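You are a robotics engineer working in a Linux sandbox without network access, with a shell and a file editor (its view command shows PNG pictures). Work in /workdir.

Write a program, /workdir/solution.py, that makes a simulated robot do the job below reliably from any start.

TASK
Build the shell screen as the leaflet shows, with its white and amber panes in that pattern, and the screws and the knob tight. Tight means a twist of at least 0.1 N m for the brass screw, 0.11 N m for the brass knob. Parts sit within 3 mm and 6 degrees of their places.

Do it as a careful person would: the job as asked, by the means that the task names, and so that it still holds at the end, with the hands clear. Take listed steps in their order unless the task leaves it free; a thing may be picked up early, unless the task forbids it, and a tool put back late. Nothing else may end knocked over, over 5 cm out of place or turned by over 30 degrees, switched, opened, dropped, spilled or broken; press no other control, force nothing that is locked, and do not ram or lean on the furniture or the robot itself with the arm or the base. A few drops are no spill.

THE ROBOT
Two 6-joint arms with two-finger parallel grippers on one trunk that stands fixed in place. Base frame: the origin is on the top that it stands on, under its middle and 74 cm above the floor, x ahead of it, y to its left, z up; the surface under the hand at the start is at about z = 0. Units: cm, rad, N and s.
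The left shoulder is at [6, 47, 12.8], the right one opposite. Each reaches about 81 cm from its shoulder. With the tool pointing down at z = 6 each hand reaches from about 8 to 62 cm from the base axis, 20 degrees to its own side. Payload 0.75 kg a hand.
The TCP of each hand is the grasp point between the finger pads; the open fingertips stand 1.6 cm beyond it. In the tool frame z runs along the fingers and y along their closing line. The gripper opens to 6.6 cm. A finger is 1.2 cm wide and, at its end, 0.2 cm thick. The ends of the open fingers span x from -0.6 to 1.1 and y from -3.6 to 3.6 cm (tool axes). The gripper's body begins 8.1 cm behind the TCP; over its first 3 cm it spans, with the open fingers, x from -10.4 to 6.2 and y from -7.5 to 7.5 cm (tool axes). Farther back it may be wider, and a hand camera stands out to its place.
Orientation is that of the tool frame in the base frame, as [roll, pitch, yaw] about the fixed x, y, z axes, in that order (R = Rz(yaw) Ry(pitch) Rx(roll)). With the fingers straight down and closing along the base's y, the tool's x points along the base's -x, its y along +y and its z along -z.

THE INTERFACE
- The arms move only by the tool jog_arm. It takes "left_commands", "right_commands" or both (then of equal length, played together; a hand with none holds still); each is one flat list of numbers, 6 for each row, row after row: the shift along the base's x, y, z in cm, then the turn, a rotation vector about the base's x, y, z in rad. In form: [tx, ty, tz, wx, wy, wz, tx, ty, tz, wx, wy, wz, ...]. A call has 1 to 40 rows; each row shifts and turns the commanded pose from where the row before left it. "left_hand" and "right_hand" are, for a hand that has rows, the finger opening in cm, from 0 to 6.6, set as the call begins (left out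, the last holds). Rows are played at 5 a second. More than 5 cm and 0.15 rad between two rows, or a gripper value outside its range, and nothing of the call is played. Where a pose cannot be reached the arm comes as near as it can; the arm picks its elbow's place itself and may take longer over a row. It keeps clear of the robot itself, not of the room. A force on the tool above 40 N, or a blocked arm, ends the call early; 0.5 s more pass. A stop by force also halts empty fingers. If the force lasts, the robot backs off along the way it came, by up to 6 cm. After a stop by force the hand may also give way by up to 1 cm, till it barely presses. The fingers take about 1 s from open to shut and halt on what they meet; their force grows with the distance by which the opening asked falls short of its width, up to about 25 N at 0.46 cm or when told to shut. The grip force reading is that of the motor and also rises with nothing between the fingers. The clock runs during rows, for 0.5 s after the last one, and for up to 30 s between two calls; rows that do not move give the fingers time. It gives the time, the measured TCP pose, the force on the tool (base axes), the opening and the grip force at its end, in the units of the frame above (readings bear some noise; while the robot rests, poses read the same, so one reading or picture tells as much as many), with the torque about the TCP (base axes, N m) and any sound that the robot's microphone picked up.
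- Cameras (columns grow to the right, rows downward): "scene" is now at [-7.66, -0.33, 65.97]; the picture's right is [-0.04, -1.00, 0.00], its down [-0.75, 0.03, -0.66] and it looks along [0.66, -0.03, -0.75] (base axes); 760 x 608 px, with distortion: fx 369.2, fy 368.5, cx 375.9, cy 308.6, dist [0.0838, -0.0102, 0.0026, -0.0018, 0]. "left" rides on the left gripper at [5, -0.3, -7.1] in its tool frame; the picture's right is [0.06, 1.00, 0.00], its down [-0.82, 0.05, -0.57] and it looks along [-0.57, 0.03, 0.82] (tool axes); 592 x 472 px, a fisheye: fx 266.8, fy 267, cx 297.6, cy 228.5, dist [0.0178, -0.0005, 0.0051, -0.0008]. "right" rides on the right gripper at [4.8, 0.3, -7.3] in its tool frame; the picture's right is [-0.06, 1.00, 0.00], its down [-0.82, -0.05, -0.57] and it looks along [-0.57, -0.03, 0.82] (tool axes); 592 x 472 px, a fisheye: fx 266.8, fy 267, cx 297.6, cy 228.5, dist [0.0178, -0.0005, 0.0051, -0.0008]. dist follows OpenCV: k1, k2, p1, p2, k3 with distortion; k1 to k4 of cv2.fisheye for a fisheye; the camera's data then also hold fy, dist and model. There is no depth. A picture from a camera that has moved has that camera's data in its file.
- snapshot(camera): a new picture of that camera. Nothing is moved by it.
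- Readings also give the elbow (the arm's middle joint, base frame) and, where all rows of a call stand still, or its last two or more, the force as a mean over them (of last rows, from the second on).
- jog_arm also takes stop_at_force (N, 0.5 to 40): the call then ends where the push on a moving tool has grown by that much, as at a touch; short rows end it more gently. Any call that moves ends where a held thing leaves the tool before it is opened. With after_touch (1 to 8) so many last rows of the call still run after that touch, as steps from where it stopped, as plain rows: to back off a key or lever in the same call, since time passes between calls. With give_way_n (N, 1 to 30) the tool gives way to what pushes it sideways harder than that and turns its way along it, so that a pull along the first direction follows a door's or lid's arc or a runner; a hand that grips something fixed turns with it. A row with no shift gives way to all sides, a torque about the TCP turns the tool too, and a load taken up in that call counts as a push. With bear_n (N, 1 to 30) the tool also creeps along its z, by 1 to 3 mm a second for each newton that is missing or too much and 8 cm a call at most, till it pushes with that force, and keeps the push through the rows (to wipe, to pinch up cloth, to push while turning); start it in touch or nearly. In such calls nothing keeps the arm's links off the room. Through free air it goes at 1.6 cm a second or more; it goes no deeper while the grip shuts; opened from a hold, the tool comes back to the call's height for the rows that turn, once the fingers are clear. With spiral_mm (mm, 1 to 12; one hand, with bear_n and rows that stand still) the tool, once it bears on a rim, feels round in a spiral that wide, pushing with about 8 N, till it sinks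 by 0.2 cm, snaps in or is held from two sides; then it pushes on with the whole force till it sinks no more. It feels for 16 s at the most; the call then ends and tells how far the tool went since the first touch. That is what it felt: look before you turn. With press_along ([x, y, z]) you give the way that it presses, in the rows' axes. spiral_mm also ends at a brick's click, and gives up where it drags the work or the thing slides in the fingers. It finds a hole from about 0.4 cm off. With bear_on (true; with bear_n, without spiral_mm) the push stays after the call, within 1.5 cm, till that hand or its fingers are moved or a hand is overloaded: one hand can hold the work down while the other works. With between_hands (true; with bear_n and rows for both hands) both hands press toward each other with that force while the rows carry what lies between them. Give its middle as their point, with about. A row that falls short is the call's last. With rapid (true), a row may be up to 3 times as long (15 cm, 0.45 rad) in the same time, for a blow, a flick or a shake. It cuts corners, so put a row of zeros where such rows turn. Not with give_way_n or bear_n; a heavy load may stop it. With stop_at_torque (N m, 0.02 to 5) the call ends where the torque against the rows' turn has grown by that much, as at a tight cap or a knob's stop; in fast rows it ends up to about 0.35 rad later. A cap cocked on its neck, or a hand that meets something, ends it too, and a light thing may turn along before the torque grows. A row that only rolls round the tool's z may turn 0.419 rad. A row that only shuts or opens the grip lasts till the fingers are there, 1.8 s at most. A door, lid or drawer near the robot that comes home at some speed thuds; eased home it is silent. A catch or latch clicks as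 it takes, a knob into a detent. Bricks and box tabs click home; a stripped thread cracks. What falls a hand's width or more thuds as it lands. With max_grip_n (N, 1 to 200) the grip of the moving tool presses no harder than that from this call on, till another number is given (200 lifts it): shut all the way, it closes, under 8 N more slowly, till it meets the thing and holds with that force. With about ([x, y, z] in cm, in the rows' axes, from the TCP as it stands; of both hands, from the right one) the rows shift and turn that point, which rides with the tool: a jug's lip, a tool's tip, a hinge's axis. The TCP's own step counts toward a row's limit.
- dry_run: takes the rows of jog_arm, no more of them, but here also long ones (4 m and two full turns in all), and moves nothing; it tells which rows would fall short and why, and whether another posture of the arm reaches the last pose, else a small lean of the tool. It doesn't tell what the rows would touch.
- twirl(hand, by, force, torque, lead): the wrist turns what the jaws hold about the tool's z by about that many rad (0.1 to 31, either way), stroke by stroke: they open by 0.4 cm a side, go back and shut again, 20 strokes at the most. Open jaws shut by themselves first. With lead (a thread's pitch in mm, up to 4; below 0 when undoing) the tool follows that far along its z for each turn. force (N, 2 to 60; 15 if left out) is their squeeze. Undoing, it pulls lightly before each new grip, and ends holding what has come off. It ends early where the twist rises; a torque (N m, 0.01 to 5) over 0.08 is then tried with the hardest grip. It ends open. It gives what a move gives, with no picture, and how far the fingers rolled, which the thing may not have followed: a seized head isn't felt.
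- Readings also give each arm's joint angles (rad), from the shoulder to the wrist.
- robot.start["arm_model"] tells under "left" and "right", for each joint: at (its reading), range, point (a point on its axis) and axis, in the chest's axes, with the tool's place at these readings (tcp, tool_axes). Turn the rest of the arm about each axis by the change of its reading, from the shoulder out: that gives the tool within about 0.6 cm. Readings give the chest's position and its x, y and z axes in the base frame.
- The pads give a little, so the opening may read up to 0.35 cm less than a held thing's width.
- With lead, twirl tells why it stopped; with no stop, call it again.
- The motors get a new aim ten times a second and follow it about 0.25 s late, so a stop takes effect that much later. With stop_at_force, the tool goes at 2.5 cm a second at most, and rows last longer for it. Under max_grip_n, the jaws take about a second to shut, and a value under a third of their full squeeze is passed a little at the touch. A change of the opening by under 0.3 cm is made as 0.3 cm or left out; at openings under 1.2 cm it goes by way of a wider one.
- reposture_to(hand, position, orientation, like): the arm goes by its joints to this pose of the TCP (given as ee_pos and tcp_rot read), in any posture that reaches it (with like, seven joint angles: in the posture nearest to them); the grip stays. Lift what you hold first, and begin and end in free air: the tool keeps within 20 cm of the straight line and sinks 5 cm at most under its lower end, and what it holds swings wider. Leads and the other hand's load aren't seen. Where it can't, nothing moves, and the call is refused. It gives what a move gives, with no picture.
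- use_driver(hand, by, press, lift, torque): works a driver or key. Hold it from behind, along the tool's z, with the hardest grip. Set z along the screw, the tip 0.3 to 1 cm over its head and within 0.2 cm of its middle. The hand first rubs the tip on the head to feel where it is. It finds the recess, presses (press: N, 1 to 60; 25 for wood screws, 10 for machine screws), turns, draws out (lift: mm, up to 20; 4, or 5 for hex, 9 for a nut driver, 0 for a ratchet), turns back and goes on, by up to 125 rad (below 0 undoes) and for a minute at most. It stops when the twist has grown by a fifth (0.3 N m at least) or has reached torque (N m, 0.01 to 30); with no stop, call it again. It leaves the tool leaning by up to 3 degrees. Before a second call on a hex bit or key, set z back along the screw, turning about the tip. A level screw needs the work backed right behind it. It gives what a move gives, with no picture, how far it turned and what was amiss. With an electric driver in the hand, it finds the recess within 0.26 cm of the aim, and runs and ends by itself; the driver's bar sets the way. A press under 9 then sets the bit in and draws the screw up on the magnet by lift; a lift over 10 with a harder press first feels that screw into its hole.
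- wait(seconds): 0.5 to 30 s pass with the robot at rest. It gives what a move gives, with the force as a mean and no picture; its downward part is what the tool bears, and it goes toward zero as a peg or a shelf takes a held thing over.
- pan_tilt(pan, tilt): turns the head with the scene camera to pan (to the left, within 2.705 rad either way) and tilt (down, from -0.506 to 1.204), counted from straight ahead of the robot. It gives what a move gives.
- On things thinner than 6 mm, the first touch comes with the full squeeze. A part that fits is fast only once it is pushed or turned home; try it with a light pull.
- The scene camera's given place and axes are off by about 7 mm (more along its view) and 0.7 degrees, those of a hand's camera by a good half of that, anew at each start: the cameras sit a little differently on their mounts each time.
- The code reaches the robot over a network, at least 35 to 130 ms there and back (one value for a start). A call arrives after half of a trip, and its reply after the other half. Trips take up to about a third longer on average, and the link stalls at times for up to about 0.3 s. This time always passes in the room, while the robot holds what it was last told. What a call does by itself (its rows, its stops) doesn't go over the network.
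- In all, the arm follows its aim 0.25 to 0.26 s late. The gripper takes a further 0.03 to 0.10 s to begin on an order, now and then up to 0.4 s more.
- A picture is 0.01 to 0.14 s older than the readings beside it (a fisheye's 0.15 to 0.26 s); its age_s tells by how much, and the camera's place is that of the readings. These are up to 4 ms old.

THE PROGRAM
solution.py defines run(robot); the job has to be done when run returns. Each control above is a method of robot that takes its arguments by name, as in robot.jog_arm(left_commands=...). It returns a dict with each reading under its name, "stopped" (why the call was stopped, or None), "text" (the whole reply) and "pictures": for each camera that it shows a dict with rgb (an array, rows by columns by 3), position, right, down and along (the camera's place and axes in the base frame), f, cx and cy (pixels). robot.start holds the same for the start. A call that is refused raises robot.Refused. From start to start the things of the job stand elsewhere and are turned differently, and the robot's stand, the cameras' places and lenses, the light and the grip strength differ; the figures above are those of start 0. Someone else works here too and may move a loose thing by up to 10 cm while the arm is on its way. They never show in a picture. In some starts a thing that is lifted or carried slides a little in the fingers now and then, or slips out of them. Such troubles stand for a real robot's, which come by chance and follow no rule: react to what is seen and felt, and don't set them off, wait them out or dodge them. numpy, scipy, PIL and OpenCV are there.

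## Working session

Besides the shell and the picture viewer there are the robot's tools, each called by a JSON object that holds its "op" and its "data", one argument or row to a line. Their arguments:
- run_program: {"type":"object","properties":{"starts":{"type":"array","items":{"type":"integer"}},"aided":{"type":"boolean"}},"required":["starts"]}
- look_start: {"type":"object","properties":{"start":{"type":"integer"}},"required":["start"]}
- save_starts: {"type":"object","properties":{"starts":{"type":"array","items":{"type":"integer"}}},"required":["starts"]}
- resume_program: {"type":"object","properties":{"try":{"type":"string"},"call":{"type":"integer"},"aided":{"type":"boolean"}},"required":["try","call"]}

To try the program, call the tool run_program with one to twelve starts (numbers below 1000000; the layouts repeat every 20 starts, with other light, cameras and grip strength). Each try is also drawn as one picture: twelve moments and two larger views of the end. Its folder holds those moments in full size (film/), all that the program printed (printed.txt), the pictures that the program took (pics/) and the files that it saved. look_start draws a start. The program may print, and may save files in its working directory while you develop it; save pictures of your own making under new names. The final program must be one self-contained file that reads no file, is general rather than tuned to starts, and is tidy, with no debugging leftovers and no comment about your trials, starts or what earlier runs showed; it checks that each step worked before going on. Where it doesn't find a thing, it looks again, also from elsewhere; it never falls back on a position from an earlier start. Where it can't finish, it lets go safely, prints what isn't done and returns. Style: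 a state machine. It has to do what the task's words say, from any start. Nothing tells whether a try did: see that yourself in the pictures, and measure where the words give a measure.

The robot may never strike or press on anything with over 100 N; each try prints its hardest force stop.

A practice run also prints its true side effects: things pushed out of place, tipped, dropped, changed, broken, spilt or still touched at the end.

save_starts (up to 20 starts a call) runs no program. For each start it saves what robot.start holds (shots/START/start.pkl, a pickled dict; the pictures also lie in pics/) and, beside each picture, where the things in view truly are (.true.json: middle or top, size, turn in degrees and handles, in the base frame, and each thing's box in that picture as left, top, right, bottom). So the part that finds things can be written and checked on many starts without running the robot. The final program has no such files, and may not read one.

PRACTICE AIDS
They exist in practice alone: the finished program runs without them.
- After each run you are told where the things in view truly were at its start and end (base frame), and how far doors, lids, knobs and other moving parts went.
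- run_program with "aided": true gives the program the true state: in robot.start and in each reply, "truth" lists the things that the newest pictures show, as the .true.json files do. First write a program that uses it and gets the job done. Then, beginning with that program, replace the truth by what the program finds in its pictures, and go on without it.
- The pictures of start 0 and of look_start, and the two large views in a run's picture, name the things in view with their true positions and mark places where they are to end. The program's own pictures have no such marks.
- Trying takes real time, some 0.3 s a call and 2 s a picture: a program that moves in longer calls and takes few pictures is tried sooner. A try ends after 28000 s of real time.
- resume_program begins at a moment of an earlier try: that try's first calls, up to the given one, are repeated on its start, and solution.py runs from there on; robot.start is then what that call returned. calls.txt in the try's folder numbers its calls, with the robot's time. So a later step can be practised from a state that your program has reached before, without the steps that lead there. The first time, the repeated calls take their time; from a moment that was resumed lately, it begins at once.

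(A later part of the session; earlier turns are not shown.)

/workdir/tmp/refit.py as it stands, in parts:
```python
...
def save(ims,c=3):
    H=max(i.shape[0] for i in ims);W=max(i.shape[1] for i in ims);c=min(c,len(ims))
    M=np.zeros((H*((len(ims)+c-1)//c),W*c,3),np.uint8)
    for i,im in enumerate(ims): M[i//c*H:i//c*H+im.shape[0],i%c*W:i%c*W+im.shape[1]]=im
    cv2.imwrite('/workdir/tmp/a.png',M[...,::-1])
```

View /workdir/tmp/a.png

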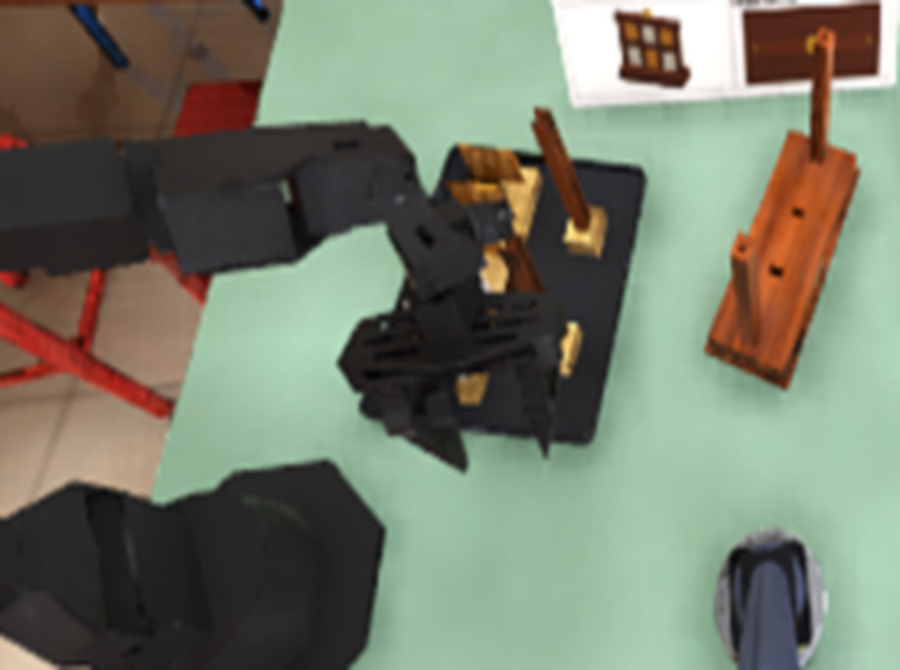

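View /workdir/runs/051_start38/film.png

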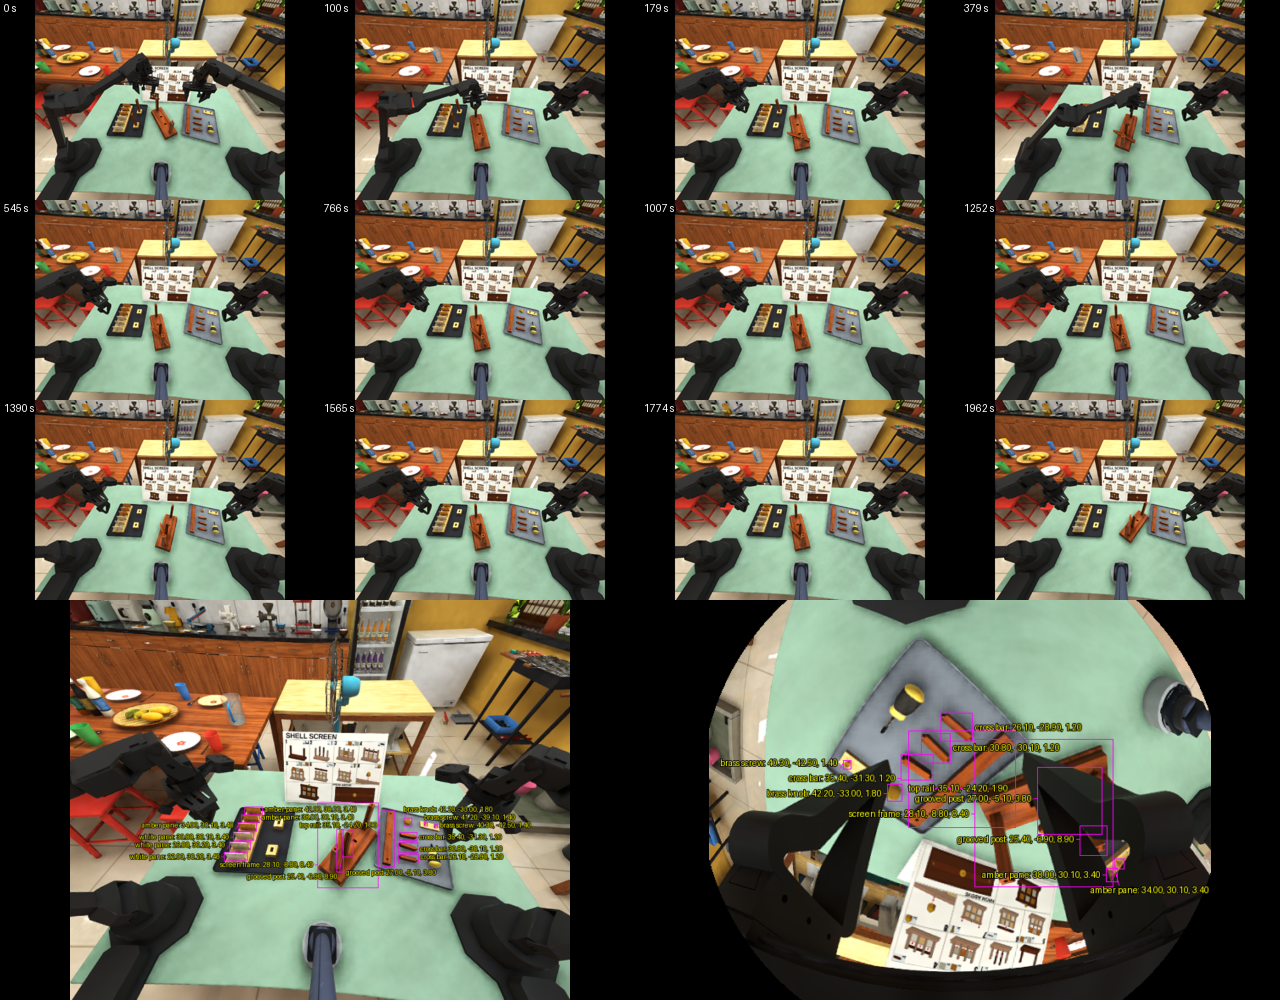

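```bash
cd /workdir && sed -n 80,200p runs/051_start38/printed.txt | cut -c1-190; python3 - <<'EOF'
from PIL import Image
import glob
f=sorted(glob.glob('/workdir/runs/051_start38/film/*'))
o=Image.new('RGB',(1200,800))
for k,i in enumerate((2,3,4,11)):
    im=Image.open(f[i]); w,h=im.size
    o.paste(im.crop((int(w*.32),int(h*.42),int(w*.7),int(h*.82))).resize((600,400),Image.LANCZOS),(k%2*600,k//2*400))
o.save('/workdir/tmp/a.png')
EOF
```

```text
   #54 fit 6 score 0.55 at (26.32,19.76,0.63|-0.3,-0.1,106.0) moved [-0.02 -0.20 0.00|-0.3 -0.1 -7.0] sd [0.10 0.04 0.04|0.2 0.4 1.9]
   #54 fit 6 score 0.45 at (26.28,19.22,0.62|-0.3,-0.8,134.8) moved [-0.45 0.24 0.00|-0.3 -0.8 -0.8] sd [0.08 0.06 0.04|0.3 0.3 1.0]
   #54 fit 6 score 0.44 at (26.16,19.41,0.62|-0.6,-0.4,160.6) moved [-0.15 0.26 0.00|-0.5 -0.4 2.5] sd [0.05 0.06 0.04|0.3 0.2 1.3]
   #54 fit 6 score 0.59 at (26.11,19.88,0.62|0.3,0.2,179.7) moved [0.01 -0.18 0.00|0.3 0.2 -0.8] sd [0.05 0.10 0.04|0.4 0.2 0.9]
   #54 fit 6 score 0.39 at (26.33,19.85,0.62|0.3,0.1,-156.8) moved [-0.25 -0.05 -0.00|0.3 0.1 0.2] sd [0.07 0.11 0.04|0.4 0.3 2.1]
   #54 fit 6 score 0.46 at (26.29,19.31,0.63|-0.8,0.4,-136.6) moved [0.16 0.40 0.01|-0.8 0.4 -2.1] sd [0.05 0.07 0.04|0.3 0.2 0.9]
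   #54 fit 6 score 0.34 at (26.12,19.52,0.61|-0.2,-0.3,-104.9) moved [0.17 0.06 -0.01|-0.2 -0.3 7.0] sd [0.09 0.05 0.04|0.2 0.3 1.4]
   #55 left -> (26.15,19.37,16.11|0.0,-0.0,-89.8) err [0.05 0.03 -0.04|-0.1 -0.4 0.0] F [0.4, -2.6, 0.9] w 3.59 
   #56 left -> (26.15,19.37,15.31|0.0,-0.0,-89.8) err [0.09 -0.12 0.16|-0.2 -0.3 0.3] F [2.9, -3.5, 2.8] w 3.59 
   #57 left -> (26.15,19.37,15.31|0.0,-0.0,-89.8) err [-0.02 -0.04 0.07|-0.1 -0.1 0.4] F [2.8, -4.3, 2.3] w 3.59 
   #58 grip (0, 200) w 1.55 force 31.1
   #59 left -> (26.12,19.34,19.37|-0.0,-0.1,-89.4) err [-0.08 0.22 -0.21|0.3 0.0 -0.2] F [-2.9, 3.1, -4.4] w 1.53 
   #60 fit POST score 0.68 at (26.01,19.84,4.49|0.1,0.5,-89.6) moved [0.13 0.00 0.05|0.0 0.3 -0.1] sd [0.06 0.03 0.06|0.1 0.3 0.5]
   #60 find_held held (-0.27,0.00,-14.72|0.0,0.4,-0.1) 
== #60 t=132 CARRY step 0 post frame (23.26,3.16,0.00|-0.0,0.0,16.4)
   #61 right -> (24.54,-13.14,13.01|0.0,-37.2,106.4) err [0.09 -0.05 -0.02|-0.2 -0.5 -0.2] F [-1.9, -1.5, -1.1] w 6.58 
   #62 left -> (17.95,9.95,19.23|-0.0,-0.4,16.4) err [-0.03 0.10 -0.09|-0.4 0.3 -0.1] F [0.3, 0.7, -1.8] w 1.55 
   #63 jog_arm STOP stopped in row 6 (left hand): the held thing left the tool; the commanded pose is now the measured one 
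   #63 left -> (20.20,2.27,19.24|-0.0,-0.4,16.4) err [-0.07 -0.03 -0.19|-0.5 0.1 0.1] F [3.4, -8.0, 5.6] w 0.0 
CARRY: the left arm was stopped: stopped in row 6 (left hand): the held thing left the tool; the commanded pose is now the measured one
== #63 t=144 RECOVER step 0 post frame (23.26,3.16,0.00|-0.0,0.0,16.4)
   #64 grip (0,) w 0.0 force 24.7
   #65 grip (1.5,) w 1.5 force 0.1
   #66 grip (6.6,) w 6.58 force 0.1
   #67 right -> (22.00,-31.00,26.00|0.0,-0.0,34.4) err [-0.05 -0.04 -0.14|0.2 0.1 -0.4] F [1.0, -1.2, -0.8] w 6.58 
   #68 left -> (22.00,31.00,26.00|0.0,-0.0,-34.4) err [0.04 0.10 -0.14|0.1 -0.9 0.2] F [0.6, -0.9, 1.0] w 1.5 
== #69 t=161 PARK step 0 post frame (23.32,3.27,0.00|-0.0,-0.0,16.4)
== #69 t=161 CHECK step 0 post frame (23.32,3.27,0.00|-0.0,-0.0,16.4)
   #70 right -> (24.61,-13.03,22.80|-0.0,-37.2,106.4) err [-0.03 -0.19 -0.05|-0.4 -0.4 -0.2] F [-3.9, -1.7, -3.9] w 6.58 
   #71 fit FRAME score 0.87 at (23.39,3.28,0.01|0.1,-0.0,16.3) moved [0.06 -0.01 0.01|0.1 -0.0 -0.1] sd [0.01 0.02 0.03|0.1 0.1 0.1]
   #71 fit POST score 0.12 at (20.14,2.31,1.10|0.0,0.0,16.4) moved [-0.00 0.00 -0.00|-0.0 0.0 0.0] sd [0.08 0.05 0.20|0.6 0.6 0.6]
   #72 right -> (28.49,-11.91,22.80|0.0,-37.3,106.4) err [-0.03 -0.12 -0.11|-0.2 -0.1 -0.1] F [-1.2, -0.6, -2.9] w 6.58 
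   #73 fit FRAME score 0.89 at (23.43,3.26,0.00|0.1,-0.0,16.4) moved [0.06 -0.02 0.01|0.0 -0.0 0.0] sd [0.01 0.02 0.02|0.1 0.1 0.1]
   #73 fit POST score 0.07 at (20.21,2.30,1.09|0.0,0.4,16.4) moved [0.03 0.00 -0.01|-0.0 0.4 0.0] sd [0.08 0.05 0.35|0.6 0.7 0.6]
   #74 right -> (20.88,-14.19,22.79|0.0,-37.3,106.4) err [0.11 0.13 0.14|0.3 -0.6 -0.2] F [3.9, 4.3, 2.6] w 6.58 
   #75 fit FRAME score 0.90 at (23.41,3.27,0.01|0.1,0.0,16.5) moved [0.00 0.02 0.01|0.0 0.0 0.0] sd [0.01 0.02 0.02|0.1 0.1 0.1]
   #75 fit POST score 0.16 at (20.19,2.30,1.12|0.0,-0.5,16.5) moved [-0.00 0.00 0.03|-0.0 -0.5 0.0] sd [0.07 0.05 0.24|0.6 0.5 0.6]
CHECK: the post is not in its seat
== #75 t=170 RECOVER step 0 post frame (23.43,3.25,-0.00|0.0,0.0,16.5)
   #76 grip (3.0,) w 2.99 force 0.1
   #77 grip (6.6,) w 6.58 force 0.0
   #78 right -> (22.00,-31.00,26.00|0.0,-0.0,34.4) err [0.02 0.01 -0.10|0.6 0.1 -0.4] F [-0.6, -0.2, -2.5] w 6.58 
== #79 t=179 PARK step 0 post frame (23.33,3.27,0.00|0.0,-0.0,16.4)
== #79 t=179 FIND step 0 post frame (23.33,3.27,0.00|0.0,-0.0,16.4)
   #81 left -> (37.93,19.52,21.18|0.1,0.1,-87.7) err [-0.00 0.12 0.58|-0.1 -1.2 -0.4] F [0.1, 0.9, 0.1] w 4.61 
   #82 fit ON_HOLDER score 0.89 at (38.04,19.78,0.47|-0.0,-0.0,90.9) moved [-0.17 -0.08 0.07|-0.0 -0.0 -1.4] sd [0.04 0.03 0.13|0.4 0.4 0.9]
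   #82 fit ON_HOLDER score 0.88 at (38.04,19.78,0.47|-0.0,-0.0,91.3) moved [-0.18 -0.02 0.07|-0.0 -0.0 -23.5] sd [0.04 0.03 0.13|0.4 0.4 0.9]
   #82 fit ON_HOLDER score 0.62 at (37.81,19.58,0.40|-0.0,0.0,179.5) moved [-0.15 0.36 0.00|-0.0 -0.0 42.2] sd [0.03 0.04 0.15|0.4 0.4 1.3]
   #82 fit ON_HOLDER score 0.61 at (37.81,19.57,0.40|-0.0,0.0,-179.7) moved [-0.00 0.39 0.00|-0.0 -0.0 20.5] sd [0.03 0.04 0.15|0.4 0.4 1.2]
   #82 fit ON_HOLDER score 0.61 at (37.82,19.57,0.41|-0.0,0.0,-179.2) moved [0.14 0.37 0.01|-0.0 0.0 -1.5] sd [0.03 0.04 0.15|0.4 0.4 1.2]
   #82 fit ON_HOLDER score 0.62 at (37.82,19.57,0.40|-0.0,0.0,-178.5) moved [0.27 0.28 0.01|-0.0 0.0 -23.3] sd [0.03 0.04 0.15|0.4 0.4 1.2]
   #82 fit ON_HOLDER score 0.88 at (38.04,19.77,0.48|-0.0,0.0,-89.9) moved [0.06 0.18 0.08|-0.0 -0.0 42.8] sd [0.04 0.03 0.13|0.4 0.4 0.9]
   #82 fit ON_HOLDER score 0.89 at (38.04,19.77,0.48|0.0,0.0,-89.6) moved [0.13 0.14 0.08|-0.0 -0.0 20.6] sd [0.04 0.03 0.13|0.4 0.4 0.9]
   #82 fit 6 score 0.86 at (38.02,19.78,0.55|-0.0,-0.0,90.3) moved [-0.00 0.02 0.00|-0.0 -0.0 -0.6] sd [0.11 0.06 0.04|0.2 0.4 1.0]
   #82 fit 6 score 0.46 at (38.22,19.71,0.55|-0.2,-0.3,110.8) moved [-0.13 -0.14 0.00|-0.2 -0.2 -2.6] sd [0.09 0.06 0.04|0.2 0.4 2.0]
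   #82 fit 6 score 0.42 at (38.26,19.38,0.55|-0.5,-0.7,137.5) moved [-0.44 0.13 0.00|-0.5 -0.7 1.6] sd [0.07 0.06 0.04|0.2 0.3 1.4]
   #82 fit 6 score 0.40 at (38.15,19.47,0.55|-0.2,-0.2,160.9) moved [-0.22 0.24 -0.00|-0.2 -0.2 2.5] sd [0.07 0.10 0.04|0.4 0.3 1.7]
   #82 fit 6 score 0.47 at (38.01,19.80,0.55|0.0,-0.2,-178.8) moved [0.03 -0.02 -0.00|0.0 -0.2 0.3] sd [0.07 0.11 0.04|0.4 0.3 1.5]
   #82 fit 6 score 0.38 at (38.17,19.73,0.55|-0.2,0.1,-157.0) moved [-0.11 0.10 0.00|-0.2 0.0 -0.4] sd [0.07 0.12 0.04|0.4 0.3 2.3]
   #82 fit 6 score 0.45 at (38.28,19.41,0.55|-0.5,0.4,-134.8) moved [0.09 0.43 0.00|-0.4 0.3 -0.7] sd [0.05 0.07 0.04|0.3 0.2 1.3]
   #82 fit 6 score 0.69 at (38.01,19.72,0.54|0.0,-0.1,-94.2) moved [0.06 -0.00 -0.01|0.0 -0.1 17.3] sd [0.11 0.06 0.04|0.2 0.4 1.2]
== #82 t=186 GRASP step 0 post frame (23.33,3.27,0.00|0.0,-0.0,16.4)
   #83 left -> (38.02,19.43,18.25|0.0,-0.0,-89.7) err [0.04 -0.08 -0.15|0.3 -0.5 0.0] F [4.4, -4.2, 4.0] w 3.6 
   #84 fit ON_HOLDER score 0.88 at (38.07,19.71,0.49|0.0,-0.0,90.4) moved [-0.07 -0.04 0.02|0.0 -0.0 -0.5] sd [0.02 0.02 0.07|0.4 0.4 0.6]
   #84 fit ON_HOLDER score 0.88 at (38.07,19.71,0.49|-0.0,-0.0,90.5) moved [-0.08 -0.01 0.02|-0.0 -0.0 -22.9] sd [0.02 0.02 0.07|0.4 0.4 0.6]
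   #84 fit ON_HOLDER score 0.86 at (38.07,19.71,0.48|-0.0,-0.0,90.8) moved [-0.08 0.02 0.02|-0.0 -0.0 -45.1] sd [0.02 0.02 0.07|0.4 0.4 0.6]
   #84 fit ON_HOLDER score 0.59 at (37.87,19.57,0.48|-0.1,0.0,177.5) moved [0.08 0.26 0.01|-0.0 0.0 19.0] sd [0.03 0.03 0.08|0.4 0.4 1.0]
   #84 fit ON_HOLDER score 0.60 at (37.87,19.51,0.48|-0.1,0.0,-179.6) moved [0.17 0.26 0.01|-0.0 0.0 -0.5] sd [0.03 0.03 0.08|0.4 0.4 0.8]
   #84 fit ON_HOLDER score 0.60 at (37.87,19.51,0.48|-0.0,0.0,-179.2) moved [0.26 0.18 0.01|-0.0 0.0 -22.6] sd [0.03 0.03 0.08|0.4 0.4 0.8]
   #84 fit ON_HOLDER score 0.86 at (38.07,19.71,0.49|-0.0,0.0,-90.1) moved [0.02 0.08 0.02|-0.0 -0.0 44.0] sd [0.02 0.02 0.07|0.4 0.4 0.6]
   #84 fit ON_HOLDER score 0.86 at (38.07,19.71,0.49|-0.0,0.0,-89.8) moved [0.05 0.06 0.02|-0.0 0.0 21.8] sd [0.02 0.02 0.07|0.4 0.4 0.6]
   #84 fit 6 score 0.91 at (38.07,19.71,0.56|-0.1,-0.0,90.3) moved [0.00 0.01 -0.01|-0.1 0.0 -0.1] sd [0.09 0.04 0.03|0.1 0.4 0.7]
   #84 fit 6 score 0.55 at (38.24,19.74,0.57|-0.2,0.0,107.5) moved [-0.03 -0.17 -0.00|-0.2 0.1 -5.4] sd [0.10 0.04 0.04|0.2 0.4 1.9]
   #84 fit 6 score 0.43 at (38.23,19.25,0.57|-0.3,-0.6,134.6) moved [-0.43 0.21 -0.00|-0.2 -0.6 -0.8] sd [0.08 0.06 0.04|0.2 0.3 1.2]
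   #84 fit 6 score 0.44 at (38.12,19.37,0.57|-0.5,-0.4,160.3) moved [-0.17 0.30 0.00|-0.4 -0.4 2.4] sd [0.06 0.08 0.04|0.3 0.2 1.4]
   #84 fit 6 score 0.64 at (38.02,19.88,0.58|0.3,0.2,179.8) moved [0.05 -0.17 0.00|0.3 0.2 -0.6] sd [0.05 0.10 0.04|0.4 0.2 0.9]
   #84 fit 6 score 0.49 at (38.22,19.91,0.58|0.2,0.1,-161.5) moved [-0.22 -0.13 0.01|0.2 0.1 -4.4] sd [0.05 0.10 0.04|0.4 0.2 1.7]
   #84 fit 6 score 0.47 at (38.25,19.31,0.58|-0.7,0.4,-135.8) moved [0.16 0.40 0.01|-0.7 0.4 -1.2] sd [0.05 0.08 0.04|0.3 0.2 0.9]
   #84 fit 6 score 0.37 at (38.06,19.48,0.56|-0.3,-0.3,-105.6) moved [0.22 0.07 -0.01|-0.3 -0.3 6.5] sd [0.08 0.05 0.04|0.2 0.3 1.4]
   #85 left -> (38.07,19.36,16.06|0.0,-0.0,-89.7) err [0.02 0.08 -0.15|0.3 -0.1 -0.1] F [3.8, -3.1, 2.5] w 3.6 
   #86 left -> (38.07,19.36,15.26|0.0,-0.0,-89.7) err [0.13 -0.04 -0.12|0.2 -0.1 0.0] F [1.0, -1.5, 0.1] w 3.6 
   #87 left -> (38.07,19.36,15.26|0.0,-0.0,-89.7) err [0.09 -0.02 -0.04|0.2 -0.1 0.0] F [2.2, -1.3, -1.0] w 3.6 
   #88 grip (0, 200) w 1.55 force 31.2
   #89 left -> (38.15,19.34,19.23|0.1,0.3,-89.8) err [-0.16 0.10 -0.04|0.1 0.1 0.3] F [-7.1, 4.5, -5.9] w 1.53 
   #90 fit POST score 0.88 at (37.91,19.83,4.53|-0.3,0.0,-89.4) moved [-0.01 -0.06 -0.03|-0.3 -0.0 -0.0] sd [0.04 0.03 0.05|0.1 0.2 0.5]
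   #90 find_held held (-0.33,-0.06,-14.69|-0.3,-0.2,-0.0) 
== #90 t=200 CARRY step 0 post frame (23.33,3.27,0.00|0.0,-0.0,16.4)
   #91 right -> (24.62,-13.03,13.00|-0.0,-37.2,106.4) err [0.17 0.11 -0.03|-0.1 -0.3 -0.1] F [1.3, 0.8, -0.8] w 6.58 
   #92 left -> (18.22,10.10,19.20|0.3,0.2,16.4) err [-0.07 -0.07 -0.13|-0.7 0.1 -0.1] F [0.0, 0.9, -1.5] w 1.53 
   #93 left -> (20.48,2.42,19.20|0.3,0.2,16.4) err [-0.10 0.06 -0.12|-0.2 -0.0 -0.1] F [0.6, -1.1, -0.5] w 1.53 
   #94 fit FRAME score 0.88 at (23.30,3.24,0.03|-0.1,-0.0,16.3) moved [-0.04 -0.02 0.03|-0.1 -0.0 -0.1] sd [0.01 0.01 0.02|0.0 0.1 0.0]
   #95 fit FRAME score 0.92 at (23.40,3.23,0.01|-0.0,-0.1,16.3) moved [0.08 -0.08 0.00|0.0 -0.1 0.0] sd [0.01 0.02 0.02|0.1 0.1 0.1]
   #94 fit POST score 0.73 at (20.04,2.38,4.39|-0.0,-0.0,16.4) moved [0.03 0.02 0.00|0.1 -0.1 0.0] sd [0.04 0.03 0.05|0.1 0.2 0.4]
   #95 fit POST score 0.87 at (20.09,2.39,4.33|0.0,0.0,16.5) moved [0.05 0.00 -0.06|0.0 0.0 0.1] sd [0.02 0.04 0.06|0.2 0.2 0.5]
   #95 find_held held (-0.24,-0.04,-14.75|-0.2,-0.3,0.1) 
   #95 sight_both foot 0.02 0.08 1.41 rot [0.04 0.06 0.21] held [ 0.24 -0.04 14.75] 
== #95 t=212 INSERT step 0 post frame (23.33,3.25,0.01|-0.0,-0.0,16.3)
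   #96 left -> (20.40,2.40,18.16|0.1,0.3,16.2) err [-0.02 -0.14 -0.11|-0.5 0.1 0.1] F [-0.1, 2.8, -2.7] w 1.53 
   #103 fit FRAME score 0.87 at (23.33,3.29,0.00|-0.0,-0.0,16.3) moved [0.01 0.03 -0.00|0.0 -0.0 0.0] sd [0.01 0.01 0.02|0.0 0.1 0.0]
   #104 fit FRAME score 0.90 at (23.35,3.25,0.00|-0.0,-0.0,16.3) moved [0.02 -0.03 -0.00|0.0 0.0 0.0] sd [0.01 0.02 0.02|0.1 0.1 0.1]
   #103 fit POST score 0.75 at (20.10,2.20,3.41|-0.3,0.1,16.6) moved [-0.01 0.01 0.04|0.0 -0.2 -0.0] sd [0.05 0.03 0.05|0.1 0.2 0.4]
   #104 fit POST score 0.89 at (20.12,2.20,3.38|-0.3,0.2,16.6) moved [0.02 -0.00 -0.02|0.0 0.1 0.1] sd [0.02 0.04 0.06|0.2 0.2 0.5]
   #104 find_held held (-0.23,-0.03,-14.73|-0.1,-0.4,0.1) 
   #104 sight_both foot -0.02 -0.11 0.47 rot [-0.26  0.17  0.29] held [ 0.23 -0.03 14.73] 
   #104 aim [0 0] calls 9 foot -0.02 -0.11 0.47 rot [-0.26  0.17  0.29] held [ 0.23 -0.03 14.73] 
   #105 dip 1.17 (20.54,2.26,17.19|0.8,0.6,16.4) F [0.4, -2.2, -0.5]
   #106 fit FRAME score 0.88 at (23.35,3.25,0.02|-0.1,-0.1,16.3) moved [0.00 -0.01 0.01|-0.0 -0.1 -0.0] sd [0.01 0.01 0.01|0.0 0.1 0.0]
   #107 fit FRAME score 0.91 at (23.33,3.25,0.01|0.0,-0.0,16.4) moved [0.01 -0.01 0.00|0.0 0.0 0.0] sd [0.01 0.02 0.01|0.1 0.1 0.1]
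   #106 fit POST score 0.00 at (20.08,2.37,2.46|0.8,0.2,16.7) moved [0.00 0.00 0.00|-0.0 0.0 -0.0] sd [0.43 0.21 0.10|0.9 1.7 0.6]
   #107 fit POST score 0.87 at (20.08,2.37,2.48|0.8,0.2,16.7) moved [0.00 0.00 0.02|0.0 0.0 0.0] sd [0.03 0.19 0.09|0.8 0.2 0.6]
   #107 find_held held (-0.22,-0.03,-14.71|-0.1,-0.4,0.1) 
   #107 sight_both foot 0.00 0.07 -0.43 rot [0.84 0.26 0.33] held [ 0.22 -0.03 14.71] 
   #108 left -> (20.41,2.39,15.21|0.1,0.4,16.2) err [-0.02 0.06 0.55|-0.7 -0.1 0.1] F [1.4, -6.1, 4.6] w 1.55 T
   #109 grip (3.1,) w 3.13 force 0.0
   #110 left -> (20.34,2.46,21.00|-0.5,0.7,16.4) err [0.03 0.21 -0.02|0.4 -0.2 0.0] F [0.1, -1.4, -0.4] w 3.13 
== #110 t=234 CHECK step 0 post frame (23.33,3.25,0.00|-0.0,-0.0,16.4)
   #111 left -> (22.00,31.00,26.00|0.0,-0.0,-34.4) err [-0.01 0.13 0.19|-0.1 -0.7 0.2] F [1.3, -1.3, 1.2] w 3.13 
   #112 right -> (24.60,-13.05,22.81|-0.0,-37.2,106.4) err [-0.14 -0.05 0.01|-0.0 -0.0 0.2] F [1.1, -0.4, -1.7] w 6.58 
   #113 fit FRAME score 0.85 at (23.36,3.21,-0.03|-0.1,-0.0,16.4) moved [0.01 -0.04 -0.03|-0.0 0.0 0.0] sd [0.01 0.02 0.02|0.1 0.1 0.1]
   #113 fit POST score 0.95 at (20.12,2.30,1.07|0.1,-0.0,16.3) moved [-0.01 0.00 -0.03|0.1 0.0 -0.0] sd [0.04 0.05 0.07|0.5 0.2 0.6]
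== #113 t=241 PARK step 1 post frame (23.36,3.25,0.00|-0.0,-0.0,16.4)
```

View /workdir/tmp/a.png

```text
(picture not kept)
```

```bash
cd /workdir && grep -n "^==" runs/051_start36/printed.txt | sed -n 48,66p; awk 'NR>=575 && NR<=680' runs/051_start36/printed.txt | cut -c1-190
```

```text
497:== #307 t=594 INSERT step 7 cross bar frame (23.64,-2.76,0.00|0.0,0.1,-15.6)
532:== #331 t=628 CHECK step 7 cross bar frame (23.62,-2.75,0.00|0.0,0.1,-15.6)
538:== #335 t=640 PARK step 8 amber pane frame (23.64,-2.76,0.00|0.0,0.1,-15.6)
549:== #345 t=666 FIND step 8 amber pane frame (23.91,3.21,0.00|0.0,-0.0,14.9)
553:== #348 t=672 GRASP step 8 amber pane frame (23.91,3.21,0.00|0.0,-0.0,14.9)
563:== #355 t=684 CARRY step 8 amber pane frame (23.91,3.21,0.00|0.0,-0.0,14.9)
572:== #359 t=696 INSERT step 8 amber pane frame (24.08,3.16,0.00|0.0,-0.0,15.0)
591:== #370 t=714 CHECK step 8 amber pane frame (24.11,3.11,-0.00|0.0,-0.0,15.1)
595:== #372 t=718 PARK step 9 white pane frame (24.15,3.08,-0.00|0.0,-0.0,15.3)
606:== #382 t=743 FIND step 9 white pane frame (23.32,2.69,0.00|0.0,-0.0,15.1)
610:== #385 t=749 GRASP step 9 white pane frame (23.32,2.69,0.00|0.0,-0.0,15.1)
621:== #393 t=762 CARRY step 9 white pane frame (23.32,2.69,0.00|0.0,-0.0,15.1)
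630:== #397 t=774 INSERT step 9 white pane frame (23.28,2.67,-0.01|-0.0,0.0,15.0)
765:== #507 t=934 RECOVER step 9 white pane frame (23.24,2.57,-0.01|-0.0,0.0,15.1)
770:== #512 t=946 PARK step 9 white pane frame (23.35,2.71,0.00|0.0,0.0,14.7)
771:== #512 t=946 CARRY step 9 white pane frame (23.35,2.71,0.00|0.0,0.0,14.7)
780:== #516 t=954 INSERT step 9 white pane frame (23.29,2.60,-0.01|0.0,0.0,15.0)
917:== #613 t=1098 RECOVER step 9 white pane frame (23.29,2.63,-0.01|0.0,-0.0,15.0)
922:== #618 t=1110 PARK step 9 white pane frame (23.31,2.66,0.00|0.0,0.0,14.8)
   #362 fit 33 score 0.80 at (24.08,3.15,0.01|0.0,-0.0,15.1) moved [-0.01 -0.01 0.01|0.0 0.0 0.1] sd [0.01 0.02 0.02|0.1 0.1 0.1]
   #361 fit 1 score 0.91 at (17.50,1.41,17.32|-0.5,-0.1,15.2) moved [-0.03 0.00 0.01|-0.1 -0.2 0.0] sd [0.04 0.03 0.09|0.3 0.5 0.2]
   #362 fit 1 score 0.78 at (17.50,1.41,17.29|-0.5,0.2,15.2) moved [0.00 -0.00 -0.02|-0.0 0.4 -0.0] sd [0.03 0.04 0.03|0.3 0.4 0.3]
   #362 find_held held (-0.27,-0.00,-6.51|-0.0,-0.5,0.0) 
   #362 sight_both foot -0.08 0.04 0.50 rot [-0.51  0.26  0.1 ] held [ 0.27 -0.    6.51] 
   #364 aim [0 0] calls 5 foot -0.05 0.01 0.68 rot [-0.71  0.24  0.08] held [ 0.27 -0.    6.51] 
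   #365 dip 1.38 (17.88,1.48,22.90|1.0,0.7,15.1) F [-1.2, 4.8, -3.3]
   #366 fit 33 score 0.88 at (24.10,3.09,-0.01|0.0,-0.0,15.1) moved [-0.02 -0.06 -0.01|-0.0 0.0 0.0] sd [0.02 0.01 0.02|0.0 0.1 0.1]
   #367 fit 33 score 0.82 at (24.10,3.13,0.02|0.1,-0.0,15.1) moved [0.00 0.02 0.02|0.0 0.0 0.0] sd [0.01 0.02 0.02|0.1 0.1 0.1]
   #366 fit 1 score 0.90 at (17.51,1.46,16.40|0.9,-0.1,15.2) moved [0.00 -0.00 0.02|-0.0 -0.3 -0.0] sd [0.07 0.03 0.08|0.3 0.7 0.2]
   #367 fit 1 score 0.81 at (17.53,1.46,16.37|0.9,0.1,15.2) moved [0.02 -0.00 -0.03|-0.0 0.2 -0.0] sd [0.03 0.04 0.03|0.3 0.4 0.3]
   #367 find_held held (-0.26,-0.01,-6.53|-0.1,-0.6,0.0) 
   #367 sight_both foot -0.04 0.14 -0.43 rot [0.84 0.14 0.07] held [ 0.26 -0.01  6.53] 
   #368 left -> (17.92,1.43,16.47|0.1,0.6,15.1) err [0.13 -0.01 0.61|-0.9 -0.3 0.2] F [1.0, 0.0, 4.6] w 0.12 T
   #369 grip (1.75,) w 1.72 force 0.0
   #370 left -> (17.93,1.38,21.00|-0.9,0.7,15.3) err [0.04 0.16 0.08|-0.0 0.0 -0.1] F [-1.7, 6.3, -5.7] w 1.72 
== #370 t=714 CHECK step 8 amber pane frame (24.11,3.11,-0.00|0.0,-0.0,15.1)
   #371 left -> (22.00,31.00,26.00|0.0,-0.0,-34.4) err [0.01 0.10 0.13|-0.2 -0.4 -0.0] F [0.4, -0.2, 1.1] w 1.72 
   #372 fit 33 score 0.78 at (24.11,3.11,0.03|0.1,0.0,15.3) moved [-0.01 0.00 0.03|0.1 0.1 0.1] sd [0.02 0.02 0.02|0.1 0.1 0.1]
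   #372 fit 1 score 0.79 at (17.64,1.30,10.61|-0.1,-0.1,15.3) moved [-0.00 -0.01 0.06|-0.1 -0.1 0.0] sd [0.10 0.05 0.05|0.6 0.9 0.6]
== #372 t=718 PARK step 9 white pane frame (24.15,3.08,-0.00|0.0,-0.0,15.3)
   #373 right -> (14.11,0.33,19.99|0.0,-0.0,15.3) err [0.01 0.14 -0.03|0.5 0.0 0.1] F [1.5, 5.9, 3.3] w 4.99 
   #374 fit 33 score 0.80 at (24.06,3.21,-0.03|0.0,0.0,15.3) moved [-0.05 0.14 -0.03|0.0 0.0 0.0] sd [0.02 0.01 0.02|0.0 0.1 0.0]
   #375 right -> (14.07,0.41,14.50|-0.0,-0.0,15.2) err [-0.14 0.00 -0.08|0.3 0.2 0.2] F [-0.5, -2.1, -1.7] w 4.99 
   #376 grip (0,) w 1.6 force 25.2
   #377 right -> (12.80,0.00,14.50|0.0,0.0,15.3) err [0.54 0.03 -0.05|0.2 -0.6 -0.1] F [4.3, 3.3, -0.2] w 1.6 T
   #378 right -> (12.42,-0.02,14.50|0.0,-0.0,15.3) err [0.70 -0.09 -0.05|0.1 -0.5 -0.4] F [4.7, 4.5, 1.0] w 1.6 T
   #379 grip (5,) w 4.99 force 0.1
   #380 right -> (13.26,-0.08,20.00|0.0,-0.0,14.9) err [0.01 -0.11 0.14|0.1 0.0 -0.0] F [0.8, 7.1, 3.8] w 4.99 
   #381 fit 33 score 0.79 at (23.32,2.70,0.00|0.0,-0.0,15.1) moved [0.04 0.09 0.00|0.0 -0.0 0.2] sd [0.03 0.01 0.02|0.0 0.1 0.1]
   #382 right -> (22.00,-31.00,26.00|0.0,-0.0,34.4) err [-0.11 -0.00 -0.07|-0.1 -0.2 -0.2] F [1.6, 2.7, 1.4] w 4.99 
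== #382 t=743 FIND step 9 white pane frame (23.32,2.69,0.00|0.0,-0.0,15.1)
   #384 left -> (29.85,29.92,12.81|0.1,0.0,-83.3) err [-0.04 -0.24 0.03|-0.3 -0.5 0.2] F [-0.1, 0.5, 1.1] w 3.24 
   #385 fit ON_RACK score 0.99 at (31.90,30.30,0.76|0.1,-0.3,7.0) moved [0.06 -0.18 0.34|0.1 -0.2 0.7] sd [0.02 0.01 0.02|0.3 0.2 0.1]
   #385 fit 1 score 0.90 at (29.92,30.06,0.75|-0.3,-0.1,97.0) moved [0.01 -0.01 0.00|0.1 0.0 -0.1] sd [0.07 0.05 0.04|0.5 0.5 0.3]
== #385 t=749 GRASP step 9 white pane frame (23.32,2.69,0.00|0.0,-0.0,15.1)
   #386 left -> (29.97,29.71,10.15|0.0,-0.0,-83.0) err [0.04 -0.11 -0.10|0.1 -0.2 -0.1] F [-3.1, 1.3, -2.6] w 2.22 
   #387 fit ON_RACK score 0.99 at (31.82,30.36,0.77|0.3,-0.3,7.1) moved [-0.07 0.07 0.02|0.2 0.0 0.0] sd [0.02 0.01 0.01|0.2 0.2 0.1]
   #387 fit 1 score 1.00 at (29.86,30.15,0.77|-0.3,-0.2,96.9) moved [0.03 -0.03 0.01|0.1 0.1 -0.1] sd [0.06 0.05 0.04|0.5 0.5 0.2]
   #388 left -> (29.91,29.81,7.97|0.0,-0.0,-83.1) err [0.24 -0.02 0.19|0.2 -0.3 -0.1] F [1.5, -1.0, 0.4] w 2.22 
   #389 left -> (29.91,29.81,7.17|0.0,-0.0,-83.1) err [0.16 -0.13 0.07|0.1 -0.2 0.4] F [-2.4, 0.2, -1.9] w 2.22 
   #390 left -> (29.91,29.81,7.17|0.0,-0.0,-83.1) err [0.07 -0.01 0.01|0.1 -0.2 0.3] F [3.5, -1.7, 1.3] w 2.22 
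   #391 grip (0, 200) w 0.12 force 26.1
   #392 left -> (29.95,29.80,11.19|0.2,0.0,-82.8) err [0.05 0.02 -0.14|-0.0 0.1 -0.0] F [5.1, -3.6, 1.0] w 0.12 
   #393 fit 1 score 0.98 at (29.94,30.11,4.60|-0.0,-0.7,-82.7) moved [0.12 0.00 -0.02|0.0 -0.7 -0.0] sd [0.04 0.03 0.08|0.3 0.5 0.1]
   #393 find_held held (-0.25,0.00,-6.44|0.0,-0.8,-0.0) 
== #393 t=762 CARRY step 9 white pane frame (23.32,2.69,0.00|0.0,-0.0,15.1)
   #394 right -> (27.49,-12.76,22.80|-0.0,-37.2,105.1) err [-0.01 -0.13 0.02|-0.0 -0.8 -0.4] F [-1.8, -0.5, -2.6] w 6.59 
   #395 left -> (23.64,2.77,24.83|-0.0,0.8,15.1) err [-0.22 -0.07 -0.19|-0.8 -0.0 0.0] F [3.2, -6.5, 2.7] w 0.12 
   #396 fit 33 score 0.84 at (23.33,2.65,-0.02|-0.1,0.0,15.0) moved [0.00 -0.05 -0.02|-0.1 0.0 -0.1] sd [0.03 0.01 0.03|0.0 0.1 0.1]
   #397 fit 33 score 0.83 at (23.24,2.54,-0.11|-0.2,0.1,15.1) moved [-0.12 -0.11 -0.10|-0.1 0.1 0.0] sd [0.01 0.02 0.02|0.1 0.1 0.1]
   #396 fit 1 score 0.88 at (22.90,2.54,18.21|-0.7,0.4,15.3) moved [-0.10 -0.01 -0.03|0.0 0.1 0.1] sd [0.03 0.03 0.09|0.3 0.5 0.2]
   #397 fit 1 score 0.27 at (22.97,2.57,18.15|-0.7,0.4,15.3) moved [0.08 0.01 -0.06|0.0 -0.0 -0.0] sd [0.03 0.04 0.07|0.3 0.4 0.3]
   #397 find_held held (-0.35,-0.00,-6.47|0.0,-0.7,0.1) 
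   #397 sight_both foot -0.41 -0.03 1.42 rot [-0.71  0.38  0.28] held [ 0.35 -0.    6.47] 
== #397 t=774 INSERT step 9 white pane frame (23.28,2.67,-0.01|-0.0,0.0,15.0)
   #398 left -> (23.69,2.79,23.76|-0.0,0.7,14.9) err [0.39 0.16 -0.40|-0.1 -0.2 0.6] F [8.8, -14.9, 8.4] w 0.12 
   #402 fit 33 score 0.84 at (23.24,2.63,0.00|-0.0,-0.0,14.9) moved [-0.04 -0.03 0.01|-0.0 -0.0 -0.1] sd [0.03 0.01 0.03|0.0 0.1 0.1]
   #403 fit 33 score 0.81 at (23.25,2.65,0.00|0.0,0.0,15.0) moved [0.01 -0.01 0.01|0.0 -0.0 0.0] sd [0.01 0.02 0.02|0.1 0.1 0.1]
   #402 fit 1 score 0.79 at (23.03,2.67,17.33|-0.1,1.4,15.2) moved [-0.22 0.03 0.02|0.2 1.2 -0.0] sd [0.14 0.04 0.09|0.4 1.3 0.3]
   #403 fit 1 score 0.20 at (22.99,2.66,17.35|-0.2,1.8,15.2) moved [-0.04 -0.00 0.01|-0.0 0.4 0.0] sd [0.08 0.05 0.07|0.4 0.9 0.4]
   #403 find_held held (-0.57,0.03,-6.45|0.3,0.6,0.1) 
   #403 sight_both foot -0.20 0.08 0.54 rot [-0.12  1.42  0.26] held [0.57 0.03 6.45] 
   #411 aim [0 0] calls 14 foot 0.01 -0.04 0.81 rot [-1.07  1.35  0.46] held [0.57 0.03 6.45] 
   #412 dip 1.51 (24.11,2.82,23.18|-0.1,0.8,15.5) F [3.0, -5.3, 3.4]
   #413 fit 33 score 0.85 at (23.28,2.59,0.01|-0.1,-0.0,15.0) moved [0.02 -0.07 0.02|-0.1 -0.1 0.0] sd [0.03 0.01 0.02|0.0 0.1 0.1]
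   #414 fit 33 score 0.82 at (23.24,2.64,0.01|0.0,0.0,15.0) moved [0.01 0.02 0.01|0.0 -0.0 0.0] sd [0.01 0.02 0.02|0.1 0.1 0.1]
   #413 fit 1 score 0.85 at (23.18,2.59,16.76|0.5,2.0,15.7) moved [-0.26 0.03 -0.01|0.3 0.5 0.1] sd [0.12 0.04 0.09|0.4 1.1 0.3]
   #414 fit 1 score 0.21 at (23.13,2.57,16.63|0.5,2.4,15.7) moved [-0.05 -0.01 -0.14|-0.1 0.4 -0.0] sd [0.07 0.05 0.06|0.4 0.8 0.4]
   #414 find_held held (-0.83,0.06,-6.46|0.6,1.1,0.1) 
   #414 sight_both foot -0.07 -0.01 -0.03 rot [0.52 1.95 0.7 ] held [0.83 0.06 6.46] 
   #415 dip -0.53 (24.01,2.87,23.55|-0.7,0.8,15.5) F [2.3, -5.8, 2.0]
   #416 left -> (23.93,2.82,23.77|-0.6,-1.1,14.9) err [-0.12 0.14 -0.49|0.6 0.7 0.2] F [6.1, -12.9, 8.4] w 0.12 
   #419 fit 33 score 0.84 at (23.23,2.67,-0.00|0.0,-0.0,15.0) moved [0.01 0.05 0.00|0.0 -0.0 0.0] sd [0.04 0.01 0.03|0.0 0.1 0.1]
   #420 fit 33 score 0.82 at (23.28,2.65,0.00|-0.0,-0.0,15.0) moved [0.05 -0.01 0.01|0.0 -0.0 -0.0] sd [0.01 0.02 0.02|0.1 0.1 0.1]
   #419 fit 1 score 0.81 at (23.22,2.61,17.43|-1.1,0.5,15.4) moved [-0.04 -0.04 0.01|-0.4 0.3 0.1] sd [0.14 0.04 0.09|0.3 1.3 0.3]
   #420 fit 1 score 0.23 at (23.19,2.59,17.28|-1.1,0.8,15.4) moved [-0.04 -0.01 -0.15|-0.1 0.3 0.0] sd [0.07 0.05 0.05|0.4 0.7 0.4]
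   #420 find_held held (-0.87,0.02,-6.45|0.2,1.3,0.2) 
   #420 sight_both foot -0.02 -0.03 0.64 rot [-1.07  0.51  0.35] held [0.87 0.02 6.45] 
   #425 aim [0 0] calls 10 foot -0.02 0.03 0.54 rot [-0.75  0.53  0.36] held [0.87 0.02 6.45] 
   #426 dip 1.24 (24.02,2.74,23.18|-0.2,-0.6,15.2) F [-2.9, 5.4, -2.1]
   #427 fit 33 score 0.86 at (23.16,2.69,0.01|0.0,-0.0,15.0) moved [-0.06 0.06 0.02|0.0 -0.1 -0.0] sd [0.04 0.01 0.03|0.0 0.1 0.1]
   #428 fit 33 score 0.80 at (23.22,2.64,-0.01|-0.0,-0.0,15.0) moved [0.04 -0.04 -0.01|-0.0 -0.0 -0.0] sd [0.01 0.02 0.02|0.1 0.1 0.1]
   #427 fit 1 score 0.81 at (23.24,2.55,16.74|-0.0,1.1,15.5) moved [-0.01 -0.00 0.01|-0.0 0.3 0.0] sd [0.12 0.04 0.09|0.3 1.1 0.3]
   #428 fit 1 score 0.21 at (23.26,2.55,16.62|-0.1,1.0,15.5) moved [0.02 -0.00 -0.12|-0.0 -0.1 -0.0] sd [0.08 0.05 0.06|0.4 0.8 0.4]
   #428 find_held held (-0.88,0.02,-6.44|0.1,1.6,0.3) 
   #428 sight_both foot 0.04 -0.12 -0.06 rot [-0.03  1.06  0.46] held [0.88 0.02 6.44] 
   #429 dip -0.56 (23.99,2.91,23.55|-0.5,-0.8,15.2) F [4.8, -9.9, 5.7]
   #430 left -> (23.94,2.86,23.75|-0.1,-1.6,14.8) err [0.03 0.04 -0.24|0.4 0.2 0.2] F [4.1, -9.7, 5.3] w 0.12 
   #438 fit 33 score 0.84 at (23.22,2.64,-0.01|-0.1,-0.1,15.0) moved [0.04 -0.04 0.00|-0.1 -0.1 0.0] sd [0.04 0.01 0.03|0.0 0.1 0.1]
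   #439 fit 33 score 0.79 at (23.17,2.67,-0.00|-0.0,-0.0,15.1) moved [-0.00 -0.01 0.00|0.0 -0.0 0.0] sd [0.01 0.02 0.02|0.1 0.1 0.1]
   #438 fit 1 score 0.86 at (23.11,2.81,17.29|0.4,0.4,15.4) moved [-0.13 0.04 -0.02|0.3 0.3 0.2] sd [0.13 0.04 0.09|0.4 1.2 0.3]
   #439 fit 1 score 0.26 at (23.09,2.79,17.16|0.3,0.6,15.4) moved [-0.02 -0.01 -0.13|-0.1 0.2 -0.0] sd [0.07 0.05 0.06|0.4 0.8 0.4]
   #439 find_held held (-1.01,0.05,-6.45|0.4,1.9,0.5) 
   #439 sight_both foot -0.02 0.15 0.50 rot [0.39 0.41 0.32] held [1.01 0.05 6.45] 
   #440 aim [0.1 0. ] calls 11 foot 0.09 0.06 0.53 rot [0.14 0.32 0.32] held [1.01 0.05 6.45] 
   #441 dip 1.23 (24.37,2.79,22.93|0.8,-1.5,15.2) F [3.9, -5.3, 7.2]
   #442 fit 33 score 0.83 at (23.12,2.63,-0.02|0.1,-0.1,15.2) moved [-0.05 -0.03 -0.01|0.1 -0.1 0.1] sd [0.04 0.01 0.03|0.0 0.1 0.1]
   #443 fit 33 score 0.76 at (23.16,2.62,0.02|0.0,-0.0,15.1) moved [0.04 0.04 0.03|0.1 -0.0 -0.1] sd [0.01 0.02 0.02|0.1 0.1 0.1]
   #442 fit 1 score 0.85 at (23.42,2.63,16.48|0.8,1.1,15.9) moved [-0.10 -0.02 0.02|-0.3 0.7 0.2] sd [0.11 0.03 0.09|0.3 1.0 0.3]
   #443 fit 1 score 0.25 at (23.41,2.63,16.37|0.8,1.2,15.9) moved [-0.00 -0.01 -0.10|-0.0 0.1 -0.0] sd [0.07 0.05 0.05|0.3 0.7 0.4]
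   #443 find_held held (-1.11,0.03,-6.42|0.1,2.6,0.6) 
   #443 sight_both foot 0.29 -0.02 -0.32 rot [0.8  1.13 0.74] held [1.11 0.03 6.42] 
   #444 left -> (23.93,2.77,16.41|-0.1,-2.6,14.5) err [1.34 0.41 4.55|-5.5 -3.2 1.4] F [5.5, 4.0, 28.5] w 0.16 T
   #445 dip -2.79 (23.79,3.67,22.80|-7.6,-3.3,15.1) F [-0.1, 1.8, -2.7]
   #446 left -> (23.84,2.81,23.76|-0.1,-2.6,14.5) err [-0.01 0.02 -0.13|0.4 0.1 0.1] F [3.5, -9.9, 5.4] w 0.12 
```

```bash
cd /workdir && cat tmp/fv.py; python3 tmp/fv.py 051_start36 393 396 397 403 413 414
```

```text
"""fv.py RUN n1 n2 ... [-z zoom] [-c cols] [--raw] [--crop x0,y0,x1,y1 (rotated coords)] : pictures with fits"""
import sys,pickle,glob,cv2,numpy as np,argparse
p=argparse.ArgumentParser();p.add_argument('run');p.add_argument('n',type=int,nargs='+');p.add_argument('-z',type=float,default=1);p.add_argument('-c',type=int,default=3);p.add_argument('--raw',action='store_true');p.add_argument('--both',action='store_true');p.add_argument('--crop');p.add_argument('-g',type=float,default=1);a=p.parse_args()
pics,log=pickle.load(open(glob.glob(f'/workdir/runs/{a.run}*/fits.pkl')[0],'rb'))
out=[]
for n in a.n:
  for raw in ((1,0) if a.both else (a.raw,)):
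    q=pics[n]; im=cv2.imdecode(q["rgb"],1).copy(); h,w=im.shape[:2]; fish=q['model']=='fisheye'
    im=(255*(im/255.)**(1/a.g)).astype(np.uint8)
    if fish: im=im[::-1,::-1]
    x0,y0,x1,y1=map(int,a.crop.split(',')) if a.crop else (0,0,w,h)
    im=cv2.resize(np.ascontiguousarray(im[y0:y1,x0:x1]),None,fx=a.z,fy=a.z,interpolation=cv2.INTER_CUBIC)
    if not raw:
      for g,f,s in q['marks']:
        for pts,c in ((f,(0,255,0) if s>.5 else (255,0,255)),):
            if fish: pts=[w-1,h-1]-pts
            for x,y in ((pts-[x0,y0]+.5)*a.z-.5).round().astype(int): cv2.circle(im,(int(x),int(y)),1 if a.z>2.5 else 0,c,-1)
    cv2.putText(im,str(n),(3,14),0,.5,(0,255,255),1); out.append(im)
H=max(i.shape[0] for i in out);W=max(i.shape[1] for i in out);c=min(a.c,len(out))
M=np.zeros((H*((len(out)+c-1)//c),W*c,3),np.uint8)
for i,im in enumerate(out): M[i//c*H:i//c*H+im.shape[0],i%c*W:i%c*W+im.shape[1]]=im
cv2.imwrite('/workdir/tmp/a.png',M[...,::-1])
```

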